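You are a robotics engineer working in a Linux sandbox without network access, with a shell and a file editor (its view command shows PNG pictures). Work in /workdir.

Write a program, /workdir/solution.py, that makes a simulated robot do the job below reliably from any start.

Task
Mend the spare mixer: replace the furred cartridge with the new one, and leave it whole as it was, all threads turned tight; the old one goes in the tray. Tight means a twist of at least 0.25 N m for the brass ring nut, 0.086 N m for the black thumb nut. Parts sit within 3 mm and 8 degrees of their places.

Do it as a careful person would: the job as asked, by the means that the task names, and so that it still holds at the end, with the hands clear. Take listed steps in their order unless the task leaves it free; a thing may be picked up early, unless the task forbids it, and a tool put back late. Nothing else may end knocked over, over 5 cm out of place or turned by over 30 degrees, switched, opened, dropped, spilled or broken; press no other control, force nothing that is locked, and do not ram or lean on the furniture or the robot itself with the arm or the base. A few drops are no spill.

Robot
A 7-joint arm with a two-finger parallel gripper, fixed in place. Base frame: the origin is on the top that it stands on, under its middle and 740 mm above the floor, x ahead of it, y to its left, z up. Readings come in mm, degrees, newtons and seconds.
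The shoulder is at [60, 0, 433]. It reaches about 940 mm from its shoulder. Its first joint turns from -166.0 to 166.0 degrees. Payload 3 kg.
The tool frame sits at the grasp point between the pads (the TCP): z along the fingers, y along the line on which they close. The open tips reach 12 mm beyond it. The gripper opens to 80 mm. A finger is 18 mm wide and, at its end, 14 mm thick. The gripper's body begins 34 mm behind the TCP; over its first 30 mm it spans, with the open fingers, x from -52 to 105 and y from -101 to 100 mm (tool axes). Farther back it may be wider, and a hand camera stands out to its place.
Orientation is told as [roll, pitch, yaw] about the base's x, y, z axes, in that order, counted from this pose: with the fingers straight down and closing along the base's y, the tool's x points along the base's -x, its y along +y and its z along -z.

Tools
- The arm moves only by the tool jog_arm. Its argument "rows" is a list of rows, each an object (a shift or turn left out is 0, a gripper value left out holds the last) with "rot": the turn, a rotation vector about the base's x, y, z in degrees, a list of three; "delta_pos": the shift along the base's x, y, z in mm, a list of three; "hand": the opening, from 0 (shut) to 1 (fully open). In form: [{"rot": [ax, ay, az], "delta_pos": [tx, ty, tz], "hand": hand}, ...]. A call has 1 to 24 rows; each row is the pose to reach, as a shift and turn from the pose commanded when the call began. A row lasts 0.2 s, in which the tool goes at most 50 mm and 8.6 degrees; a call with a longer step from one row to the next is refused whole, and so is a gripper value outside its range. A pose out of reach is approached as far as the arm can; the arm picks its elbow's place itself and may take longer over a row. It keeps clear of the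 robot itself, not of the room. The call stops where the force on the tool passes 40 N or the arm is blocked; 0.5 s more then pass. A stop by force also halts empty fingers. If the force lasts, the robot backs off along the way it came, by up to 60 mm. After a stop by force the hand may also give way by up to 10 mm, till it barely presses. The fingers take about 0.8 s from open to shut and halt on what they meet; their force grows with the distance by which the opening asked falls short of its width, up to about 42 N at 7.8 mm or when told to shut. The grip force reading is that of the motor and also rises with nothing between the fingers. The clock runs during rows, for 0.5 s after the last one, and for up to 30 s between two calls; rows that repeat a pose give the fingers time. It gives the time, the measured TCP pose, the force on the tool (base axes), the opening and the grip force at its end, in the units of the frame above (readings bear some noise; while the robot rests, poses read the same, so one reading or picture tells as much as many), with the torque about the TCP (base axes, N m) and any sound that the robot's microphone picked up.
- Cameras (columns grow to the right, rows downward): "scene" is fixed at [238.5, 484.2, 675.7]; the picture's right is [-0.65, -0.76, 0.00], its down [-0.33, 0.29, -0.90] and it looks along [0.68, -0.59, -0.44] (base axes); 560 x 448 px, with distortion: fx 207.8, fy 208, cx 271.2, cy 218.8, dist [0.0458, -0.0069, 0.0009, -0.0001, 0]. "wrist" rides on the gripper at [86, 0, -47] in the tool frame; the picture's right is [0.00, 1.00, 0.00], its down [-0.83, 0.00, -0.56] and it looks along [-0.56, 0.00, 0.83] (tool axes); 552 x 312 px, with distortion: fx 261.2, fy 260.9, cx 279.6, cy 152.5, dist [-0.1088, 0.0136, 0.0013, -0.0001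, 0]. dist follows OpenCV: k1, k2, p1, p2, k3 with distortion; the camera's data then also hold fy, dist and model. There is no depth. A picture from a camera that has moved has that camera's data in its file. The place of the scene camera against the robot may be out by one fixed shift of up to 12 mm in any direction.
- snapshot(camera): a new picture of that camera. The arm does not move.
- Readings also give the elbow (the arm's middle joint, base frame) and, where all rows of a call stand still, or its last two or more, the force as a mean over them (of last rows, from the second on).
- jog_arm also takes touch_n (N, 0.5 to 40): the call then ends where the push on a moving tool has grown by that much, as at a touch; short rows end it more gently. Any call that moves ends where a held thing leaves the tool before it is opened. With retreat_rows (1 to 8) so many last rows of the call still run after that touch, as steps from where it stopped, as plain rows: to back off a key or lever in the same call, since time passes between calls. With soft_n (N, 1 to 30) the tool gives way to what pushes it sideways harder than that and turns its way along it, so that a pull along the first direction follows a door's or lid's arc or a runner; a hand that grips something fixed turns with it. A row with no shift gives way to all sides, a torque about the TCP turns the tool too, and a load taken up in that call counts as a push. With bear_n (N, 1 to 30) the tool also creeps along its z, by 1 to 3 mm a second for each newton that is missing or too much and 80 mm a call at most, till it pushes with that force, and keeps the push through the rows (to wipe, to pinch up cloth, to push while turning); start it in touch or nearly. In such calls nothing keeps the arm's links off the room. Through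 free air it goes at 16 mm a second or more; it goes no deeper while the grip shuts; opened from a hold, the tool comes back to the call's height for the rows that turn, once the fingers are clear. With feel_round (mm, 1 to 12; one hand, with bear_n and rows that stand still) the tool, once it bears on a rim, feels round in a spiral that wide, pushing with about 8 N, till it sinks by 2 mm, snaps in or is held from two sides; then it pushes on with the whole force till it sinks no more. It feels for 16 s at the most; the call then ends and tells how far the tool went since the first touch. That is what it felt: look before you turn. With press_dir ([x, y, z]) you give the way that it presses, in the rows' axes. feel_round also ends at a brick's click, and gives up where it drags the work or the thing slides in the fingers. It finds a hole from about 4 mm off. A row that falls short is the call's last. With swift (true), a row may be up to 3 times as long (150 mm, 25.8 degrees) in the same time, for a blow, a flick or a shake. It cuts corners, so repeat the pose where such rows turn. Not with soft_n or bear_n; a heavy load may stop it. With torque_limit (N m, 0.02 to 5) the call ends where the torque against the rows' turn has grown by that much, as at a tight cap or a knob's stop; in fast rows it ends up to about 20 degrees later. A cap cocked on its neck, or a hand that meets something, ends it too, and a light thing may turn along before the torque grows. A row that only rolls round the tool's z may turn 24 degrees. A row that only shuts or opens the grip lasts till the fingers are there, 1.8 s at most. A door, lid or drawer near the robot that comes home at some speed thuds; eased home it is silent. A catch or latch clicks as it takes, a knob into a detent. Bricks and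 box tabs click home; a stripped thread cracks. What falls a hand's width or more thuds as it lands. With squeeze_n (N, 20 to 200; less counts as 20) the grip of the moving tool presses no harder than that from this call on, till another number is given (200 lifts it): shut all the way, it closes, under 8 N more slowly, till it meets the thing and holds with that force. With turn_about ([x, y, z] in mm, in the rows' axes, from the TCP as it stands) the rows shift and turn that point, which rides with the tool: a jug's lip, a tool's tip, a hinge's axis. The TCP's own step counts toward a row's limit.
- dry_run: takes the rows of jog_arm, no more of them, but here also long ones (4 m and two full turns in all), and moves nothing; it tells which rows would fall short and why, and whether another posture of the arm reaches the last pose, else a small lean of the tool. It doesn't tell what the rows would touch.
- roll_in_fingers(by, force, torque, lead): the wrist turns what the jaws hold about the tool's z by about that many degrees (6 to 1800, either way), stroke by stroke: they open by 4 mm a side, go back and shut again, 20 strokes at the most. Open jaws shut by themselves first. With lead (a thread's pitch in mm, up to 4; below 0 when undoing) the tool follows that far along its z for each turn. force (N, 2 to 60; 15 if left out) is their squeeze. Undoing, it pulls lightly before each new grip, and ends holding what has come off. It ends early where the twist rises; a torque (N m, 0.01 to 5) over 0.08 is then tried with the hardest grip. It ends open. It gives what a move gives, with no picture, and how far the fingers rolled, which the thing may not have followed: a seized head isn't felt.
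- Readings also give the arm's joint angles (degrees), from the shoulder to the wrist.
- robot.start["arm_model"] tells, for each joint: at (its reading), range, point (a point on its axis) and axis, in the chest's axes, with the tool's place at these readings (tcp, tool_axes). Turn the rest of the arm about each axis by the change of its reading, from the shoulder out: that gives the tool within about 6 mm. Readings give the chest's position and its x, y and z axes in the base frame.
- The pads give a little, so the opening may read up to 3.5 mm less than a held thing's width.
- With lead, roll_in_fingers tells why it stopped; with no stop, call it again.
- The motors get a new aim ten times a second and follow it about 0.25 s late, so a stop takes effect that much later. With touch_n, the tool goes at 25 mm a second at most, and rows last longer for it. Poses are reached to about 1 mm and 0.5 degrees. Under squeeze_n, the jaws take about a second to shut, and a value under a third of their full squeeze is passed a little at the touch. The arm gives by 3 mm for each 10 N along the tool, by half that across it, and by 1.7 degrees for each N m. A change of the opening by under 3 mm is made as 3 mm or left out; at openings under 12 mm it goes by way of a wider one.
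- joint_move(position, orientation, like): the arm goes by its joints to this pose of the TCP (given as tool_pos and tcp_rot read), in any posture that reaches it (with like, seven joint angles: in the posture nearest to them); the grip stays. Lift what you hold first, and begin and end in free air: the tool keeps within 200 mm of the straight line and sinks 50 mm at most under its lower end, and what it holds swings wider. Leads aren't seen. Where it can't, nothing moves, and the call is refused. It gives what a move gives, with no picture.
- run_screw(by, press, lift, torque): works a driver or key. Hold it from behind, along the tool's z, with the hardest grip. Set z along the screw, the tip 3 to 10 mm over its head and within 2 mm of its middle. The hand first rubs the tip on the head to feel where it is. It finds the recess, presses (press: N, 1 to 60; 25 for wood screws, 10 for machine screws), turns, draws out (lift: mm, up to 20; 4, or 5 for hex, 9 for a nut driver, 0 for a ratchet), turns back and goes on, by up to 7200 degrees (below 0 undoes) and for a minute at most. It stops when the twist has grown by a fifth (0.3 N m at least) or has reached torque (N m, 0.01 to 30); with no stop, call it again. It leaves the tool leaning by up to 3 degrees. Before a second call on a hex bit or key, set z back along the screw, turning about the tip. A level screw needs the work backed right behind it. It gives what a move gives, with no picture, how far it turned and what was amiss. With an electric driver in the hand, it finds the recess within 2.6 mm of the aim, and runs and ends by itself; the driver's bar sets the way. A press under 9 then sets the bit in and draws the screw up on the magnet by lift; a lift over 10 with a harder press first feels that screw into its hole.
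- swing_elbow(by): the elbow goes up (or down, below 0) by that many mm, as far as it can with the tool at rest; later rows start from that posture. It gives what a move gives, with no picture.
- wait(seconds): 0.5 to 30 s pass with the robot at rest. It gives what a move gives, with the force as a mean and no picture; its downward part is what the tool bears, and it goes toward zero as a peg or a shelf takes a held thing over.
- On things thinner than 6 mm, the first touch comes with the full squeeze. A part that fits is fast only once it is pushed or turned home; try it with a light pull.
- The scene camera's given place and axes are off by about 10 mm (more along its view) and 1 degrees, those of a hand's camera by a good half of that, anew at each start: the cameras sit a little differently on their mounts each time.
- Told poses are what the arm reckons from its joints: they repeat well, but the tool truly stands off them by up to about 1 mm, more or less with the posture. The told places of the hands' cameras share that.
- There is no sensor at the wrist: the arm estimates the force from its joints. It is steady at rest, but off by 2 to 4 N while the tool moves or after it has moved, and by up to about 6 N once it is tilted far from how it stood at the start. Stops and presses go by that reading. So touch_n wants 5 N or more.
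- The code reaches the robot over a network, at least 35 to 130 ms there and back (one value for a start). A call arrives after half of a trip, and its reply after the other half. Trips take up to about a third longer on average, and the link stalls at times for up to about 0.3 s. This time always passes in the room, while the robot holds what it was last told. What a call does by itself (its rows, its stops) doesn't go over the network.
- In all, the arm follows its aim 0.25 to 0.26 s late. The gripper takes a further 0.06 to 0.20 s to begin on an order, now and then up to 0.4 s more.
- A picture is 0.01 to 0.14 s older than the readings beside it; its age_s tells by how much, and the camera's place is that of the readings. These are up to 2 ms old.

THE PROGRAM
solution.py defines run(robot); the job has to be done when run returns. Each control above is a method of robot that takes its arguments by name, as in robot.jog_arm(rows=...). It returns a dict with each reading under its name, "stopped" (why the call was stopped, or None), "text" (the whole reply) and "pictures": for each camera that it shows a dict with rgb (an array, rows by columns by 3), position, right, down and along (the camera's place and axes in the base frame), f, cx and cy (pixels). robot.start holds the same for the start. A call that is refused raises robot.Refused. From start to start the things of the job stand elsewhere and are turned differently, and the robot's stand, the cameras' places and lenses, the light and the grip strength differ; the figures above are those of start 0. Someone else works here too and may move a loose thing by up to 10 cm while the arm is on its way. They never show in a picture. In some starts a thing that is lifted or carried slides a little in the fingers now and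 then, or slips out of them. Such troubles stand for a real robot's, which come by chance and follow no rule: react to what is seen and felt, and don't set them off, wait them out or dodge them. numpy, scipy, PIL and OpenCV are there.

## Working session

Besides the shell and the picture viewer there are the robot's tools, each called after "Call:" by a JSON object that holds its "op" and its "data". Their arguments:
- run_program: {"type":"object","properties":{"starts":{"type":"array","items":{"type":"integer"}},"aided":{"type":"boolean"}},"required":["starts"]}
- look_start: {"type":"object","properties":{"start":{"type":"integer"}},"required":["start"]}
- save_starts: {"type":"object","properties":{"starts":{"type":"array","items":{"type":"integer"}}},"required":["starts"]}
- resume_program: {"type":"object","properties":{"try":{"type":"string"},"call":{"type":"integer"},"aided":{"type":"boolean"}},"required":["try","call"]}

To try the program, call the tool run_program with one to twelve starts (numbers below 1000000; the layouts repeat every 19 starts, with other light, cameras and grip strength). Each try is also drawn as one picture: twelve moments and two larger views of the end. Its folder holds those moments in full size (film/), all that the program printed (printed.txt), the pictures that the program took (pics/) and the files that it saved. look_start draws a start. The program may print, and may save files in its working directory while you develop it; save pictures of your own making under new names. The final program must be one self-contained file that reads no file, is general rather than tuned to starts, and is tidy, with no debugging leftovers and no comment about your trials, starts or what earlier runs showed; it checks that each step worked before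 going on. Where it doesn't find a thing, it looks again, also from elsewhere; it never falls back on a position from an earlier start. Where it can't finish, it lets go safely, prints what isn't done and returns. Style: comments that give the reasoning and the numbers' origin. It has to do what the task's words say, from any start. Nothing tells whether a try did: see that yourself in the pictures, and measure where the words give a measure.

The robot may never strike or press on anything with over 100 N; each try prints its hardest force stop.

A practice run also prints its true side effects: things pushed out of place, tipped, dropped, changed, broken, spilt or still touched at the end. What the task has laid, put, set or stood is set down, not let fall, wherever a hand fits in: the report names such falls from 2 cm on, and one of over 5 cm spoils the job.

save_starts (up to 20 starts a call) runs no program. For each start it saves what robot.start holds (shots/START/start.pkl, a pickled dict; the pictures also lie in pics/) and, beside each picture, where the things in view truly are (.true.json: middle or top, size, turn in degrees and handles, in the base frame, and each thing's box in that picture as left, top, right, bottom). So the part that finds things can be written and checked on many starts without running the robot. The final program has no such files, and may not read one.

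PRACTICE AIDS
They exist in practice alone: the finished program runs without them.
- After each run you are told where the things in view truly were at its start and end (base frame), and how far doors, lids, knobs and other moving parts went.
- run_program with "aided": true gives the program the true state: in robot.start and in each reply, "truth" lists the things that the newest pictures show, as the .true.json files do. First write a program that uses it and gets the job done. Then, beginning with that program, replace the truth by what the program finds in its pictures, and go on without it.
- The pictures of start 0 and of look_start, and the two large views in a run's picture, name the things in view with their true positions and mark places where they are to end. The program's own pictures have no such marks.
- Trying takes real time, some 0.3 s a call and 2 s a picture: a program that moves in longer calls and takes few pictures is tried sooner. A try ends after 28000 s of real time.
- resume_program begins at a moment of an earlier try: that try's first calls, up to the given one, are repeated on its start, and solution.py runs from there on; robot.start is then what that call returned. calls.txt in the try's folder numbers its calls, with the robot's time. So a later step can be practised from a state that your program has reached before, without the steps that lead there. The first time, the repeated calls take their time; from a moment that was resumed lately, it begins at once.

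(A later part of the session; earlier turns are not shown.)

View /workdir/runs/069_start267/film.png

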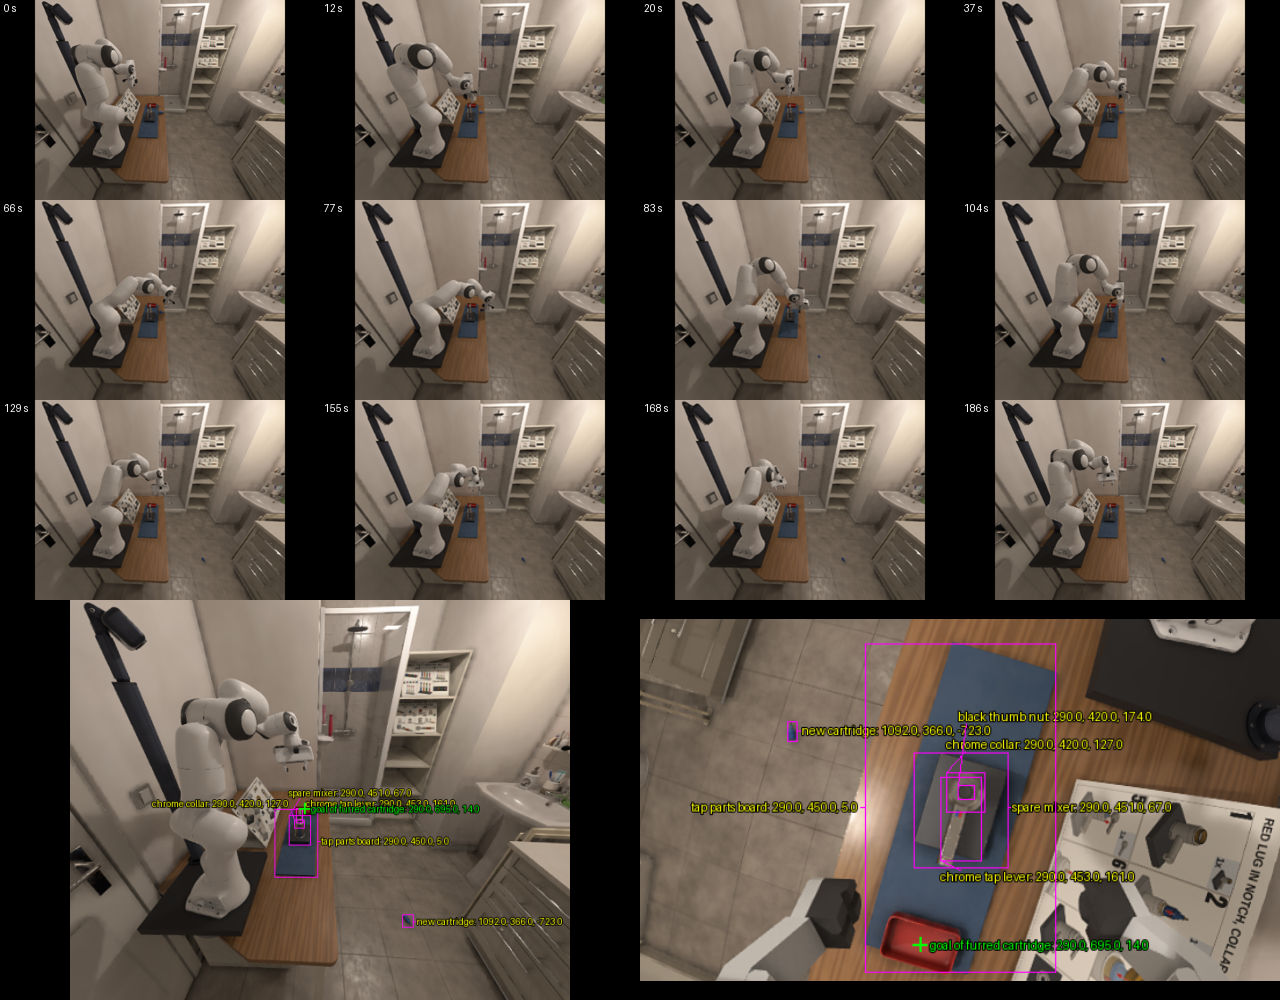

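```bash
cd /workdir && cat dev/pm.py; python dev/pm.py 069_start267 0 100 4 0.7; grep -n "def \|^class " src/g_hand.py src/h_job.py src/e_arm.py src/f_bench.py
```

```text
import sys,cv2,glob
sys.path.insert(0,'/workdir/dev')
from mont import mont
run,a,b,cols,sc=sys.argv[1],int(sys.argv[2]),int(sys.argv[3]),int(sys.argv[4]),float(sys.argv[5])
ims=[]
for f in sorted(glob.glob(f'runs/{run}/pics/*_wrist.png')):
    n=int(f.split('/')[-1][:3])
    if a<=n<=b:
        im=cv2.resize(cv2.imread(f),None,fx=sc,fy=sc,interpolation=cv2.INTER_AREA); cv2.putText(im,str(n),(3,14),0,0.5,(0,255,255),1); ims.append(im)
mont(ims,'v/pm.png',cols,1)
src/g_hand.py:13:def by_its_ends(held):
src/g_hand.py:18:class Handler:
src/g_hand.py:21:    def __init__(self, robot):
src/g_hand.py:32:    def look_down(self, point, yaw, height=450):
src/g_hand.py:41:    def look_round(self, points, turns):
src/g_hand.py:50:    def survey(self):
src/g_hand.py:76:    def sight(self, part, view):
src/g_hand.py:82:    def look_at(self, part, point, sides):
src/g_hand.py:107:    def examine(self, part, point):
src/g_hand.py:112:        def likes(pose):
src/g_hand.py:144:    def grounded(self, part, pose, views):
src/g_hand.py:155:    def locate(self, part):
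src/g_hand.py:179:    def confirm(self, part):
src/g_hand.py:196:    def check_hold(self):
src/g_hand.py:224:    def load(self):
src/g_hand.py:231:    def hang(aim, load):
src/g_hand.py:235:    def wrist_room(self, posture):
src/g_hand.py:242:    def reaches(self, aim):
src/g_hand.py:247:    def route(self, aim, opening):
src/g_hand.py:274:    def room_here(self, aim):
src/g_hand.py:280:    def travel(self, aim, opening=None):
src/g_hand.py:297:    def yaw_to_fit(self, held):
src/g_hand.py:302:    def overwound(self, held):
src/g_hand.py:306:    def ready(self, part, aim):
src/g_hand.py:312:    def grasp_options(self, part, point, yaws, width):
src/g_hand.py:335:    def gets_to(self, aim, opening, obstacles):
src/g_hand.py:340:    def grasp(self, part):
src/g_hand.py:354:    def nudge(self, part):
src/g_hand.py:386:    def get_at(self, part):
src/g_hand.py:404:    def righting(part, held):
src/g_hand.py:419:    def close_on(self, part, aim, width):
src/g_hand.py:430:    def pick(self, part):
src/g_hand.py:449:    def free_spots(self):
src/g_hand.py:461:    def next_grip(aim, pose):
src/g_hand.py:469:    def set_down_aim(self, spots, margin, tips):
src/g_hand.py:510:    def nose_down(self, aim):
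src/g_hand.py:514:    def lay_flat(self):
src/g_hand.py:528:    def put_down(self, spots, margin=8, tips=(0,), into=None):
src/g_hand.py:557:    def tip_over(self, part):
src/g_hand.py:570:    def let_go(self):
src/h_job.py:12:class Fitter(Handler):
src/h_job.py:15:    def __init__(self, robot):
src/h_job.py:21:    def feel_axis(self):
src/h_job.py:27:    def on_axis(self, z):
src/h_job.py:32:    def go_over_mixer(self, aim, opening=None):
src/h_job.py:40:    def see_on_mixer(self, part, attitudes):
src/h_job.py:59:    def grip_aim(self, part, yaw):
src/h_job.py:66:    def grip_in_place(self, part, yaw):
src/h_job.py:75:    def twist(self, part, angle):
src/h_job.py:84:    def regrip(self, part, yaw):
src/h_job.py:92:    def comes_off(self):
src/h_job.py:102:    def unscrew(self, part):
src/h_job.py:114:    def take_off(self, part):
src/h_job.py:125:    def in_line(self, part):
src/h_job.py:130:    def take(self, part):
src/h_job.py:137:    def remove(self, part):
src/h_job.py:145:    def discard(self, part):
src/h_job.py:158:    def stand_ready(self, part):
src/h_job.py:169:    def lower_on(self, part, yaw, foot):
src/h_job.py:177:        def aim(height, x=0, y=0, angle=0):
src/h_job.py:201:    def press(self):
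src/h_job.py:212:    def push_in_cartridge(self, yaw):
src/h_job.py:224:    def click_on_collar(self, yaw):
src/h_job.py:237:    def slip_on_lever(self, yaw):
src/h_job.py:242:    def screw_on(self, part):
src/h_job.py:267:    def refit(self, part):
src/h_job.py:289:    def free_hand(self, part):
src/h_job.py:301:    def recover(self, part):
src/h_job.py:323:    def persist(self, step, part):
src/h_job.py:336:def run(robot):
src/e_arm.py:12:def aim_at(point, yaw, lean=(0, 0)):
src/e_arm.py:16:def raised(aim, by):
src/e_arm.py:20:def backed(aim, by):
src/e_arm.py:25:def pose_of(aim):
src/e_arm.py:29:def easy_yaw(point):
src/e_arm.py:34:def easiest(yaw, point):
src/e_arm.py:39:def aim_of(pose, near_yaw):
src/e_arm.py:46:def stops(start, aim, step):
src/e_arm.py:54:class Joints:
src/e_arm.py:57:    def __init__(self, start):
src/e_arm.py:64:    def forward(self, angles):
src/e_arm.py:73:    def posture(self, aim, before=None):
src/e_arm.py:94:    def wrist(self, angles):
src/e_arm.py:99:    def awkward(self, aim):
src/e_arm.py:106:class Arm:
src/e_arm.py:109:    def __init__(self, robot):
src/e_arm.py:120:    def pose(self):
src/e_arm.py:125:    def at(self):
src/e_arm.py:130:    def opening(self):
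src/e_arm.py:134:    def force(self):
src/e_arm.py:137:    def look(self):
src/e_arm.py:141:    def note(self, reply):
src/e_arm.py:153:    def follow(self, aims, opening=None, **options):
src/e_arm.py:169:    def go(self, aim, step=40.0, rest=0, **options):
src/e_arm.py:173:    def settle(self, aim):
src/e_arm.py:183:    def feel(self, aim, step, force=7):
src/e_arm.py:195:    def swing(self, aim):
src/e_arm.py:204:    def straighten(self, room):
src/e_arm.py:217:    def unwind(self):
src/e_arm.py:231:    def shut(self, part, width):
src/e_arm.py:241:    def open(self, opening):
src/f_bench.py:14:class Bench:
src/f_bench.py:19:    def __init__(self, mixer, views):
src/f_bench.py:33:    def map_table(self, views):
src/f_bench.py:40:    def find_leaflet(self, views):
src/f_bench.py:63:    def mixer(self):
src/f_bench.py:66:    def seat(self, part):
src/f_bench.py:69:    def note(self, part, pose):
src/f_bench.py:76:    def on_mixer(self, part):
src/f_bench.py:81:    def cell_of(self, points):
src/f_bench.py:85:    def inland(self, points):
src/f_bench.py:89:    def levels(self, points, but=None):
src/f_bench.py:100:    def level(self, point, but=None):
src/f_bench.py:103:    def ground(self, view, but):
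src/f_bench.py:115:    def over_ground(self, points):
src/f_bench.py:118:    def under_hand(self, aim):
src/f_bench.py:121:    def under_fingers(self, aim, opening):
src/f_bench.py:126:    def things(self, but=None):
src/f_bench.py:131:    def obstacles(self, but=None):
src/f_bench.py:135:    def hazards(self):
src/f_bench.py:139:    def way_out(self, part):
src/f_bench.py:144:    def blocks(self, part, shift):
src/f_bench.py:153:    def props_up(self, part, pose):
src/f_bench.py:158:    def carrying_way(self, part, start, goal):
src/f_bench.py:175:    def gap(aim, obstacles, opening, load=()):
src/f_bench.py:181:    def room(self, aim, *others):
```

View /workdir/v/pm.png

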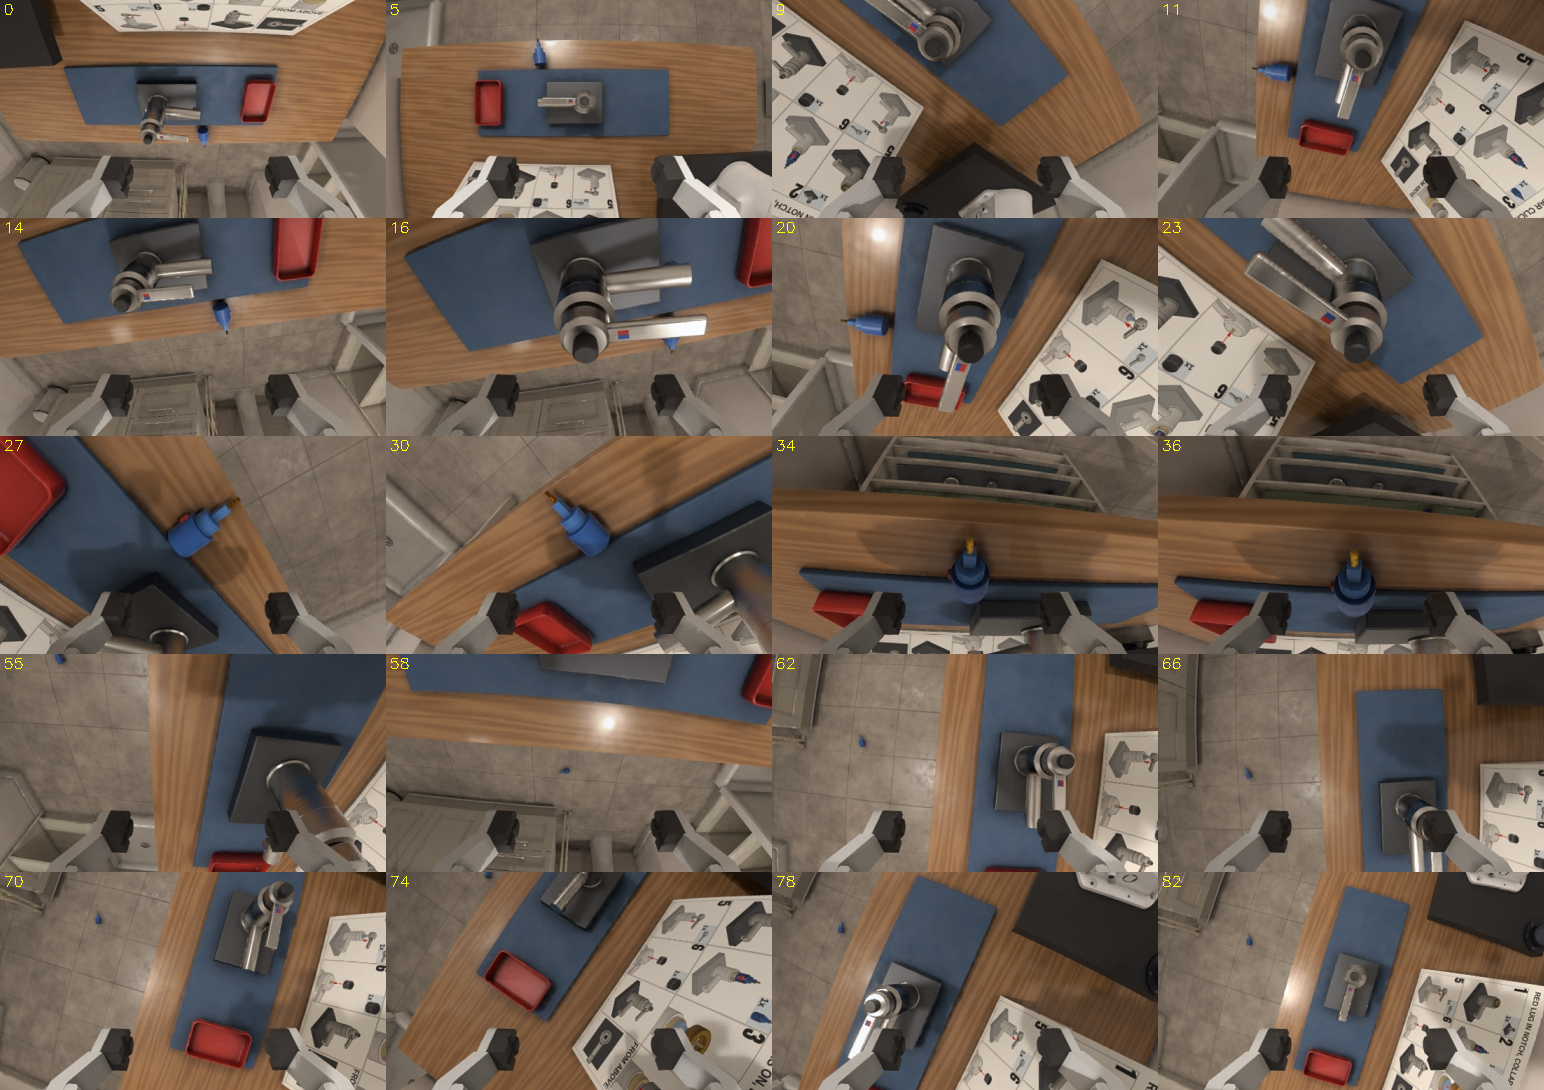

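```bash
cd /workdir && sed -n 175,460p src/g_hand.py
```

```text
            pose = pose @ upright((0, 0, 0), before.yaw - pose.yaw)
        bench.note(part, pose)
        return pose

    def confirm(self, part):
        """Check in a picture from here that a thing is where it should be. Gives its exact pose."""
        arm, bench, view = self.arm, self.bench, self.arm.look()
        others = bench.things(part) + ([(arm.holding.solids, arm.pose @ self.held)] if arm.holding else [])
        pose = bench.where[part]
        if np.abs(arm.aim[3:5]).max() < 5 and pose.tilt < 5:
            pose, score = fit_pose([view], part.shape, pose, (6, 4, 2, 2), *FLAT, others)
        else:   # a flat view or an unsure height leave it open how far off the thing is
            pose, score = fit_pose([view], part.shape, pose, (6, 4, 2, 2), (3, 3, 0.1), (1, 1, 1), others,
                                   axes=view.camera.R)
            pose = Pose(at_height(pose.p, bench.where[part].p[2]), bench.where[part].R)
        trace("confirm", part.name, score, painted(view, part, pose), pose.p - bench.where[part].p, wrap(pose.yaw - bench.where[part].yaw))
        if score < SURE:
            self.missed = part
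            raise Setback(f"the {part.name} isn't where it was")
        return pose

    def check_hold(self):
        """See how the part sits in the fingers. Tells whether it has at most slid straight down.

        From this close the picture is about 1 mm off, and more along its line of sight, so
        small changes and those that don't make for a clearly better fit are not believed.
        """
        part, view = self.arm.holding, self.arm.look()
        pose, axes = view.tool @ self.held, view.tool.R
        if view.sees(pose.out(part.bulk)).mean() < 0.3:     # held crosswise, it is behind the fingers
            return True
        slid, score = max((fit_pose([view], part.shape, Pose(-Z * slide) @ pose, (6, 4, 2, 2), (0.02, 0.02, 2),
                                    (0.02, 0.02, 0.5)) for slide in range(-9, 28, 3)), key=second)
        swings = range(-12, 13, 12) if score > 0.6 else range(-84, 85, 12)
        fits = (fit_pose([view], part.shape, view.tool @ Pose(Z * slide, turn(Y * swing)) @ self.held,
                         (8, 5, 3, 2), (3, 0.3, 3), (0.5, 5, 0.5), axes=axes)
                for slide in (0, 5, 10) for swing in swings)
        free, best = max(fits, key=lambda fit: fit[1] - PALM.holds(view.tool.into(fit[0].out(part.points))).any())
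        shift = free.out(part.middle) - pose.out(part.middle)
        askew = best > score + 0.12 and (np.hypot(*shift[:2]) > 2.5 or (pose.inverse() @ free).tilt > 5)
        trace("hold", part.name, score, slid.p[2] - pose.p[2], "free", best, axes.T @ shift, (pose.inverse() @ free).tilt, askew)
        if max(score, best) < SURE:
            return False
        if askew or abs(slid.p[2] - pose.p[2]) > 1.8:
            self.held = view.tool.inverse() @ (free if askew else slid)
        return not askew

    # ---- getting about

    def load(self):
        """Boxes round the held part's solids, in the tool frame."""
        part = self.arm.holding
        corners = [solid.edges(1e3 * X, 5)[0] for solid in part.solids] if part else []
        return [Block(points.min(0), points.max(0), pose=self.held) for points in corners]

    @staticmethod
    def hang(aim, load):
        """How far the fingertips or their load reach below the TCP."""
        return max([12] + [-np.min(block.corners @ pose_of(aim).R[2]) for block in load])

    def wrist_room(self, posture):
        """The least gap round the wrist and the forearm in a posture; nan if there is none."""
        if not posture:
            return np.nan
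        balls = self.arm.joints.wrist(posture)
        return min(cdist(balls, self.bench.obstacles()).min(), balls[:, 2].min() - BOARD_TOP - GAP) - WRIST

    def reaches(self, aim):
        """Whether the arm gets there with its wrist well clear."""
        return (not any(apart(aim, bar) < 40 and abs(aim[5] - bar[5]) < 45 for bar in self.arm.barred)
                and all(self.wrist_room(self.arm.joints.posture(stop)) > GAP for stop in (aim, backed(aim, 55))))

    def route(self, aim, opening):
        """Aims from over the hand to over this one. A load is kept as low as it can be, so that it can't fall far."""
        arm, load = self.arm, self.load()
        obstacles = self.bench.obstacles(arm.holding) if load else self.bench.hazards()
        points = self.bench.carrying_way(arm.holding, arm.aim, aim) if load else np.array([arm.aim, aim])
        done = np.cumsum([0] + [apart(a, b) + 1e-6 for a, b in zip(points, points[1:])])
        # The hand turns on the middle of the way. Turning far while it leans would wind the wrist to its stops.
        stages, hands = done[-1] * np.array([0, 0.3, 0.7, 1]), np.array([arm.aim, arm.aim, aim, aim])
        hands[1:3, 3:5] *= abs(aim[5] - arm.aim[5]) <= 45
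        marks = np.union1d(done, stages)
        corners = np.column_stack([np.interp(marks, done, values) for values in points.T[:2]]
                                  + [np.interp(marks, stages, values) for values in hands.T[2:]])
        way = [arm.aim]
        for a, b in zip(corners, corners[1:]):
            steps = max(apart(a, b) / (20 if load else 35), np.linalg.norm((a - b)[3:]) / 7.4)
            way += list(np.linspace(a, b, int(np.ceil(steps)) + 1)[1:])
        way, posture = np.array(way), list(arm.reply["joint angles"])
        for stop in way:
            floor = max((min if load else max)(arm.aim[2], aim[2]), BOARD_TOP + GAP + self.hang(stop, load))
            stop[2] = max(floor, 400)
            while stop[2] > floor and (room := self.bench.room(stop, obstacles, opening, load)) > GAP:
                stop[2] = max(floor, stop[2] - np.clip(room - GAP, 5, 50))
            while self.wrist_room(posture := arm.joints.posture(stop, posture) or arm.joints.posture(stop)) < GAP:
                stop[2] += 10
        way[:, 2] = np.minimum(np.maximum.accumulate(way[:, 2]), np.maximum.accumulate(way[::-1, 2])[::-1])
        return list(way)

    def room_here(self, aim):
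        """The least gap round the hand and its load as they are, if they were at this aim."""
        arm, load = self.arm, self.load()
        return min(aim[2] - self.hang(aim, load) - BOARD_TOP,
                   self.bench.room(aim, self.bench.obstacles(arm.holding), arm.opening, load))

    def travel(self, aim, opening=None):
        arm = self.arm
        for _ in range(2):
            way = [arm.aim] + self.route(aim, max(arm.opening, opening or 0))
            if arm.follow([stop for a, b in zip(way, way[1:]) for stop in stops(a, b, 36)], opening):
                arm.straighten(self.room_here)
                if abs(arm.aim[2] - aim[2]) < 0.1 or arm.go(aim):
                    return
            blocked = arm.reply["stopped"]
            arm.unwind()
            if blocked:
                break
        arm.barred.append(aim)
        raise Setback("the hand was stopped on its way")

    # ---- taking up and putting down

    def yaw_to_fit(self, held):
        """The hand's yaw over the mixer that turns a part held like this the mixer's way."""
        mixer = self.bench.mixer
        return easiest(mixer.yaw - (Pose(R=DOWN) @ held).yaw, mixer.p)

    def overwound(self, held):
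        """Whether that yaw is too near the wrist's stops."""
        return abs(self.yaw_to_fit(held) - easy_yaw(self.bench.mixer.p)) > 150

    def ready(self, part, aim):
        """Whether a part that is taken at this aim can go onto the mixer without a new grip."""
        pose = self.bench.where[part]
        return (pose.tilt < 3 and not aim[3:5].any() and not self.overwound(pose_of(aim).inverse() @ pose)
                and np.linalg.norm(aim[:3] - pose.out(Z * part.grip)) < 2)

    def grasp_options(self, part, point, yaws, width):
        """(cost, aim) for the ways to get one grip. The hand may swing about the line on which it closes."""
        bench, pose = self.bench, self.bench.where[part]
        obstacles, own = bench.obstacles(part), pose.out(part.points)
        # However it swings, the tips go no deeper than with a straight hand, and not to the ground.
        floor = max(own[:, 2].min() + 1.5, (point[2] - 12) * (pose.tilt < 45))
        fingers = [Block(*np.sort([(-9, side * (width / 2 + 3), -30), (9, side * (width / 2 + 20), 12)], axis=0))
                   for side in (-1, 1)]
        for yaw, swing in itertools.product(yaws, range(-45, 64, 3)):
            aim = aim_at(point, easiest(yaw, point), swing * towards(yaw + 90))
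            tips = pose_of(aim).out([(-9, 0, 12), (9, 0, 12)])[:, 2].min()
            aim = raised(aim, max(0, floor - tips))
            ledge = max(0, 1 - bench.under_fingers(aim, width + PLAY))      # like the board's edge
            aim, bite = raised(aim, ledge), own[:, 2].max() - max(floor, tips) - ledge
            if ledge > 11 or min(bite, bench.under_hand(aim)) < 2.5:
                continue
            tool, gap = pose_of(aim), bench.gap(aim, obstacles, width + PLAY)
            if gap > 2 and all(block.distance(tool.into(own)) > 0 for block in (*fingers, PALM)):
                tilt, _ = self.righting(part, tool.inverse() @ pose)
                wound = abs(aim[5] - easy_yaw(point) + 20)
                yield (2 * tilt + 0.3 * abs(swing) + 0.02 * wound - 25 * self.ready(part, aim)
                       + 5 * ledge - 2 * min(gap, 12), aim)

    def gets_to(self, aim, opening, obstacles):
        """Whether the hand can come down to an aim, wide open till it is near."""
        way = ((aim, opening), (backed(aim, 25), opening), (backed(aim, 55), WIDE), (raised(backed(aim, 55), 40), WIDE))
        return all(self.bench.room(stop, obstacles, width) > 2 for stop, width in way) and self.reaches(aim)

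    def grasp(self, part):
        """The best aim for taking a part as it lies and its width there, or None.

        Next to something else it may be taken with the side of the pads, which reach 9 mm from their middle.
        """
        obstacles = self.bench.obstacles(part)
        for (point, yaws, width), off in itertools.product(grips(part, self.bench.where[part]), (0, 5, 7.5)):
            point = point + off * towards(self.bench.way_out(part))
            aims = (aim for _, aim in sorted(self.grasp_options(part, point, yaws, width), key=first)
                    if self.gets_to(aim, width + PLAY, obstacles))
            if best := list(itertools.islice(aims, 8)):
                return min(best, key=self.arm.joints.awkward), width
        return None

    def nudge(self, part):
        """The first and last aim of the best push with one open finger that gets a part more room, or None.

        The hand may swing as for a grip, and heel over onto that finger, which lifts its body out of a narrow gap.
        """
        bench, pose = self.bench, self.bench.where[part]
        obstacles, bulk, middle = bench.obstacles(part), pose.out(part.bulk), pose.out(part.middle)
        floor = np.fmax(bulk[:, 2].min(), bench.level(middle))
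        hands = [(6 * abs(aside) + angle % 90 + abs(swing) / 3 + heel / 2, aside, angle, swing, heel, side)
                 for aside in (0, -1, 1) for angle in range(0, 360, 45) for swing in (-32, -20, -10, -3, 20, 33, 45)
                 for heel in (0, 30) for side in (-1, 1)]
        options = []
        for bearing, length in itertools.product(bench.way_out(part) + np.arange(0, 360, 15), NUDGES):
            push = length * towards(bearing)
            end = middle + push
            if bench.inland(end) >= min(50, bench.inland(middle)) and not bench.blocks(part, push):
                freedom = cdist([end[:2]], obstacles[:, :2]).min() + length
                # Along the leaflet, the way out leads away from the mixer and, above all, from the robot's plate.
                freedom += min(apart(end, bench.mixer.p), 300) / 4 + min(STAND[0].distance([end]), 300) / 3
                options += [(cost - freedom, push, *hand) for cost, *hand in hands]
        for _, push, aside, angle, swing, heel, side in sorted(options, key=first):
            track = upright(at_height(middle, floor + 4 + abs(swing) / 10 + heel / 6), heading(push))
            tip = track.out([track.into(bulk)[:, 0].min() - 14, aside * (part.radius / 2 + 5), 0])
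            yaw = easiest(track.yaw + angle, tip)
            aim = aim_at(tip, yaw, swing * towards(yaw + 90) - side * heel * towards(yaw))
            aim[:3] -= pose_of(aim).R @ [0, side * (WIDE / 2 + 7), 12]
            way = np.linspace(aim, aim + aim_at(push, 0), 6)
            if (all(bench.room(stop, obstacles, WIDE) > 1.5 and bench.under_fingers(stop, WIDE) > 1.5 for stop in way)
                    and self.gets_to(aim, WIDE, bench.obstacles()) and self.gets_to(way[-1], WIDE, obstacles)):
                return aim, way[-1]
        return None

    def get_at(self, part):
        """The best grasp of a part, which is first pushed to where there is one."""
        for _ in range(TRIES):
            if grasp := self.grasp(part):
                return grasp
            if not (push := self.nudge(part)):
                break
            trace("nudge", part.name, push[0], push[1])
            self.travel(backed(push[0], 55), WIDE)
            if self.arm.feel(push[0], step=4) < 3:
                self.arm.feel(push[1], step=4)
            else:
                self.arm.barred.append(push[0])
            self.arm.go(backed(self.arm.aim, 55), step=15)
            self.locate(part)
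        raise Setback(f"the hand can't get at the {part.name}")

    @staticmethod
    def righting(part, held):
        """The least tilt with which a part held like this can be put down, and the hand's swing for it."""
        swings = np.arange(-72, 73, 2)
        ups = (turn(np.outer(swings, Y)) @ DOWN)[:, 2].T
        tilts = np.degrees(np.arccos(np.clip(held.R[:, 2] @ ups, -1, 1)))
        clear = (HAND_CORNERS @ ups).min(0) > (held.out(part.points) @ ups).min(0) + 4
        # The lever can be rolled down over its tip from a little beyond the dead centre, at a tilt
        # of 102 degrees; held askew, only from short of it.
        rolls = part is LEVER and not by_its_ends(held)
        limits = np.where(rolls & (held.R[:, 0] @ ups < -0.3), 108 - 30 * held.R[1, 0] ** 2, 55)
        # What can't be stood up at once is laid squarely on its side or back; else it may fall any way.
        rest = 176 if rolls else 90
        costs = np.where(tilts > limits, rest + np.abs(tilts - rest), tilts)
        return min(zip(costs[clear], swings[clear]), key=lambda option: option[0] + abs(option[1]) / 5)

    def close_on(self, part, aim, width):
        """Go the last bit to an aim, stopping at any touch, and shut the fingers on the part."""
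        arm = self.arm
        arm.settle(arm.aim)
        if arm.feel(aim, step=4, force=8) > 2.5:
            raise Setback(f"the fingers met something over the {part.name}")
        arm.shut(part, width)
        trace("grip", part.name, arm.opening, arm.at - aim)
        self.held, self.taken_at = arm.pose.inverse() @ self.bench.where[part], aim
        self.held.p[1] -= self.held.out(part.middle)[1]     # the fingers centre it

    def pick(self, part):
        """Take up a loose part, keeping it in view on the way down."""
        arm, bench = self.arm, self.bench
        aim, width = self.get_at(part)
        trace("pick", part.name, aim, width)
        self.travel(backed(aim, 55), WIDE)
        for distance, opening in ((40, WIDE), (30, width + PLAY)):
            shift = self.confirm(part) @ bench.where[part].inverse()
            bench.note(part, shift @ bench.where[part])
            aim = aim_of(shift @ pose_of(aim), aim[5])
            arm.go(backed(aim, distance), opening=opening)
        try:
            self.close_on(part, aim, width)
        except Setback:
            arm.barred.append(aim)
            raise
        if not arm.go(backed(arm.aim, 40), step=10):
            raise Setback(f"the {part.name} is caught on something")

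    def free_spots(self):
        """(cost, spot) for parking a part: near the mixer, yet with room all round for the hand and for rolling."""
        bench, found = self.bench, []
        spots = bench.board.out([(x, y, 0) for x in range(-235, 320, 15) for y in range(-180, 241, 15)])
        for spot, level, inland in zip(spots, bench.levels(spots), bench.inland(spots)):
            way, reach = apart(spot, bench.mixer.p), apart(spot, SHOULDER)
            lacks = [130 - inland, 160 - STAND[0].distance([spot]), 170 - way, abs(reach - 510) - 140]
            if level in (0, BOARD_TOP) and 310 < reach < 720:
                found.append((way / 10 + np.maximum(0, lacks).sum() / 3, at_height(spot, level)))
        return found

    @staticmethod
```

```bash
cd /workdir && sed -n 460,580p src/g_hand.py; sed -n 104,243p src/e_arm.py
```

```text
    @staticmethod
    def next_grip(aim, pose):
        """Roughly the aim for a better grip on a part that this aim puts down at this pose."""
        if pose.tilt > 160:     # leaning away from the lever's handle
            return aim_at(aim[:3], easiest(pose.yaw + 180, pose.p), 40 * towards(pose.yaw - 90))
        if np.abs(aim[3:5]).max() > 1:      # straight, or leaning the other way if it still lies
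            return aim_at(aim[:3], aim[5], -0.3 * aim[3:5] * (pose.tilt > 45))
        return aim_at(aim[:3], easiest(aim[5] + 180, pose.p))

    def set_down_aim(self, spots, margin, tips):
        """The aim that stands the held part on the best of these (cost, spot) that leaves room, or None.

        The ground has to be even for margin round its foot. tips are angles by which the
        hand may lean outward to reach farther.
        """
        bench, part, width = self.bench, self.arm.holding, self.arm.width
        obstacles, load = bench.obstacles(part), self.load()
        tilt, swing = self.righting(part, self.held)
        # A lever that lands on its tip will lie down backward from there. That takes room, and so does tipping over.
        lead = 55 * self.nose_down(aim_at((0, 0, 0), 0, swing * Y))
        margin, pushes = (45, [WIDE]) if lead or by_its_ends(self.held) else (margin, [])
        rim = circle(part.radius + margin)
        spots = [(cost, spot) for cost, spot in spots if np.all(bench.levels(spot + rim) == spot[2])]
        yaws = [(abs(angle) / 10, self.yaw_to_fit(self.held) + angle) for angle in range(-180, 180, 30)]
        options = [(cost + turned + abs(wrap(yaw - easy_yaw(spot) + 20)) / 30 + 2 * tip, spot, yaw, tip)
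                   for cost, spot in spots for turned, yaw in yaws for tip in tips]
        best, aim = np.inf, None
        for cost, spot, yaw, tip in sorted(options, key=first):
            if cost > best:
                break
            lean = swing * towards(yaw + 90) - tip * towards(heading(spot - SHOULDER) + 90)
            attitude = pose_of(aim_at(spot, yaw, lean)).R @ self.held.R
            rest = part.resting(attitude, spot + lead * at_height(attitude[:, 2], 0))
            option = aim_of(rest @ self.held.inverse(), easy_yaw(spot))
            drop = max(0, -bench.under_fingers(option, WIDE))       # where the fingertips land first
            option = raised(option, drop)
            near = pose_of(option).into(obstacles[np.abs(obstacles - spot).max(1) < 150])
            ends = [aim_at(at_height(option[:3] - by * attitude[:, 2], spot[2] + 20), option[5]) for by in pushes]
            gap = min(*(bench.gap(stop, obstacles, width + PLAY) for stop in (option, *ends)),
                      *(block.distance(near) * 8 / margin for block in load))
            cost += 2 * max(0, GAP - gap) + 5 * drop
            if cost < best and (swing or tilt > 160 or self.overwound(self.held)):
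                cost += 40 * (not self.gets_to(self.next_grip(option, rest), WIDE, obstacles))
            if (cost < best and gap > 6 and drop < 9 and bench.under_hand(option) > 3
                    and self.reaches(option) and not self.arm.joints.awkward(option)
                    and all(bench.gap(raised(option, by), obstacles, width, load) > 6 for by in range(30, 160, 25))):
                best, aim = cost, option
        trace("put", part.name, aim, best)
        return aim

    def nose_down(self, aim):
        """Whether the hand holds the lever, and so that at this aim it would land on its tip."""
        return self.arm.holding is LEVER and not by_its_ends(self.held) and (pose_of(aim) @ self.held).R[2, 0] < -0.3

    def lay_flat(self):
        """Roll the lever down over its tip, on which it has landed. It turns in the fingers as they straighten."""
        arm, start = self.arm, self.arm.aim
        level = self.bench.level(start[:3])
        pose = arm.pose @ self.held
        tip = min(pose.out(LEVER.points), key=lambda point: point[2])
        hinge = np.cross(pose.R[:, 2], Z)
        hinge *= pose.tilt / np.linalg.norm(hinge)
        arc = tip - Z + turn(np.linspace(0 * hinge, hinge, 30)) @ (start[:3] - tip)
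        arc[:, 2] = np.maximum(arc[:, 2], level + LEVER.grip)
        way = [aim_at(point, start[5], start[3:5] * (point - arc[-1])[2] / max(np.ptp(arc[:, 2]), 1)) for point in arc]
        arm.follow([stop for a, b in zip([start] + way, way) for stop in stops(a, b, 6)], touch_n=22)
        self.held = arm.pose.inverse() @ LEVER.resting(turn(hinge) @ pose.R, at_height(arm.aim, level))

    def put_down(self, spots, margin=8, tips=(0,), into=None):
        """Stand the held part on one of these spots, going by touch for the last bit, and let go."""
        arm, bench, part = self.arm, self.bench, self.arm.holding
        for _ in range(2):
            aim = self.set_down_aim(spots, margin, tips)
            if aim is None and into:
                raise Trouble(f"the hand can't reach into the {into.name}")
            if aim is None:         # it goes back to where it lay, to be taken another way
                aim = self.taken_at
                arm.barred.append(aim)
            self.travel(raised(aim, 45))
            if self.check_hold():
                break
        if into and apart(self.confirm(into).p, bench.where[into].p) > 2 * margin:
            self.missed = into
            raise Setback(f"the {into.name} has been moved")
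        arm.feel(raised(aim, -2 - 3 * self.nose_down(aim)), step=2, force=6)
        if self.nose_down(aim):
            self.lay_flat()
        pose = arm.pose @ self.held
        middle = pose.out(part.middle)
        attitude = turn(Z * pose.yaw) if pose.tilt < 20 else pose.R
        bench.note(part, part.resting(attitude, at_height(middle, bench.level(middle))))
        trace("down", part.name, arm.at - aim, arm.force[2], bench.where[part].p)
        if by_its_ends(self.held):
            self.tip_over(part)
        self.let_go()
        arm.open(WIDE)

    def tip_over(self, part):
        """Open the fingers and, with one of them against its top, tip the part over onto its foot.

        The finger rises as it pushes. Otherwise its friction would hold the part down, and that would only slide.
        """
        arm, pose = self.arm, self.bench.where[part]
        push, half = -towards(heading(pose.R[:, 2])), part.middle[2]
        start = aim_at(at_height(arm.aim, pose.out(part.middle)[2] + part.radius / 4 + 12), arm.aim[5])
        arm.open(WIDE)
        for leg in (0 * push, push * (WIDE / 2 - half - 2), push * (WIDE / 2 + 2 * half) + Z * 0.8 * part.radius):
            if arm.feel(start + aim_at(leg, 0), step=4) > 3:
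                break

    def let_go(self):
        """Open the fingers and draw them off what they held."""
        arm, self.held = self.arm, None
        arm.open(max(arm.opening, arm.width + PLAY))
        arm.go(backed(arm.aim, 50), step=15)


class Arm:
    """The robot's controls in terms of aims. It keeps the aim last given, since rows count from that."""

    def __init__(self, robot):
        self.robot = robot
        self.joints = Joints(robot.start)
        self.reply = robot.start
        self.aim = self.at
        self.holding, self.width = None, 0.0    # the part in the fingers, and the opening on it
        self.heard = ""
        self.barred = []                    # aims that have failed
        self.mount = self.grey = None       # of the hand camera, once they are known

    @property
    def pose(self):
        attitude = Rotation.from_euler("xyz", self.reply["tcp_rot"], degrees=True).as_matrix()
        return Pose(self.reply["tool_pos"], attitude @ DOWN)

    @property
    def at(self):
        """The measured pose, as an aim."""
        return aim_of(self.pose, heading(self.pose.p - SHOULDER) - sum(self.reply["joint angles"][4::2]))

    @property
    def opening(self):
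        return self.reply["opening"]

    @property
    def force(self):
        return np.array(self.reply["contact_force"])

    def look(self):
        picture = self.robot.snapshot(camera="wrist")["pictures"]["wrist"]
        return View(picture, self.pose, self.mount, self.opening, self.grey)

    def note(self, reply):
        """Keep a reply, and watch the fingers: slack or shut ones have lost what they held."""
        self.reply = reply
        self.heard += str(reply.get("heard", ""))
        part = self.holding
        if part and (reply["grip_force"] < 8 or self.opening < 2 or "left the tool" in reply["text"]):
            self.holding, self.aim = None, self.at
            raise Setback(f"the {part.name} has slipped out of the fingers")
        if part and abs(self.opening - self.width) > 4:
            self.width, self.aim = self.opening, self.at
            raise Setback(f"the {part.name} has shifted in the fingers")

    def follow(self, aims, opening=None, **options):
        """Go through these aims, a row each. Tells whether the hand got to the end unstopped."""
        hand = {} if opening is None else {"hand": float(np.clip(opening / WIDE, 0, 1))}
        for done in range(0, len(aims), 24):
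            start, batch = pose_of(self.aim), aims[done:done + 24]
            rows = [{"delta_pos": (goal.p - start.p).tolist(),
                     "rot": turn_vector(goal.R @ start.R.T).tolist(), **hand} for goal in map(pose_of, batch)]
            self.note(self.robot.jog_arm(rows=rows, **options))
            short = "out of reach" in self.reply["text"]
            self.aim = self.at if short or self.reply["stopped"] else np.array(batch[-1])
            if short:
                self.barred.append(aims[-1])
            if short or self.reply["stopped"]:
                return False
        return True

    def go(self, aim, step=40.0, rest=0, **options):
        """Go straight to an aim by so many mm a row, and stay there for rest rows."""
        return self.follow(stops(self.aim, aim, step) + rest * [aim], **options)

    def settle(self, aim):
        """In free air, bring the reading onto the aim: friction leaves the arm up to 1 mm off."""
        for _ in range(3):
            miss = np.abs(aim - self.at)
            if miss[:2].max() < 0.25 and miss[2:].max() < 0.5:
                break
            self.aim = self.at
            self.go(aim, rest=1)
        self.aim = np.array(aim)

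    def feel(self, aim, step, force=7):
        """Go toward an aim till the hand touches something; gives the way left.

        The joints' friction can feign a touch, but only a real one comes again at the same place.
        """
        left = np.inf
        while True:
            arrived = self.go(aim, step, touch_n=force)
            before, left = left, np.linalg.norm((aim - self.at)[:3])
            if arrived or not 3 < left < before - 1:
                return left

    def swing(self, aim):
        """Go to an aim by the joints, and so into the arm's usual posture, if that can be done."""
        posture, goal = self.joints.posture(aim), pose_of(aim)
        attitude = Rotation.from_matrix(goal.R @ DOWN).as_euler("xyz", degrees=True)
        with contextlib.suppress(self.robot.Refused):
            if posture:
                self.note(self.robot.joint_move(position=goal.p.tolist(), orientation=attitude.tolist(), like=posture))
                self.aim = self.at if self.reply["stopped"] else aim

    def straighten(self, room):
        """Put the elbow back up. It creeps aside as the arm works, which uses up the wrist's range.

        The hand strays meanwhile, so it first rises till room(aim) allows for that.
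        """
        angles, posture, aim = self.reply["joint angles"], self.joints.posture(self.aim), self.aim
        if abs(angles[2]) > 15 and posture:
            stray = np.linalg.norm(self.joints.forward(np.add(angles, posture) / 2)[0].p - aim[:3])
            while room(aim) < 1.3 * stray and aim[2] < 350:
                aim = raised(aim, 10)
            if aim is self.aim or self.go(aim):
                self.swing(aim)

    def unwind(self):
        """Get back into the usual posture. The hand swings wide in that, so it first rises well above the leaflet.

        There is no such way from a wrist that has flipped over, so its bend is meanwhile led round to the front.
        """
        goal = at_height(SHOULDER + 480 * towards(heading(self.aim[:3] - SHOULDER)), 350)
        for _ in range(6):
            angles = np.array(self.reply["joint angles"])
            back = np.clip(angles[4], -25, 25)
            angles[4:] = angles[4] - back, max(angles[5], 20), angles[6] + back
            point = self.aim[:3] + np.clip(goal - self.aim[:3], -30, (30, 30, 60))
            self.go(aim_of(Pose(point, self.joints.forward(angles)[0].R), self.aim[5]), touch_n=15)
        self.swing(aim_at(goal, easy_yaw(goal)))

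    def shut(self, part, width):
        """Shut the fingers on a part, and check that they read this width."""
        before = self.opening
        self.go(self.aim, rest=1, opening=0)
        self.width = self.opening
        if abs(self.width - width) > 4.5:
            self.open(before)
            raise Setback(f"the fingers missed the {part.name}")
        self.holding = part

    def open(self, opening):
        self.holding = None
        self.go(self.aim, opening=opening)
```

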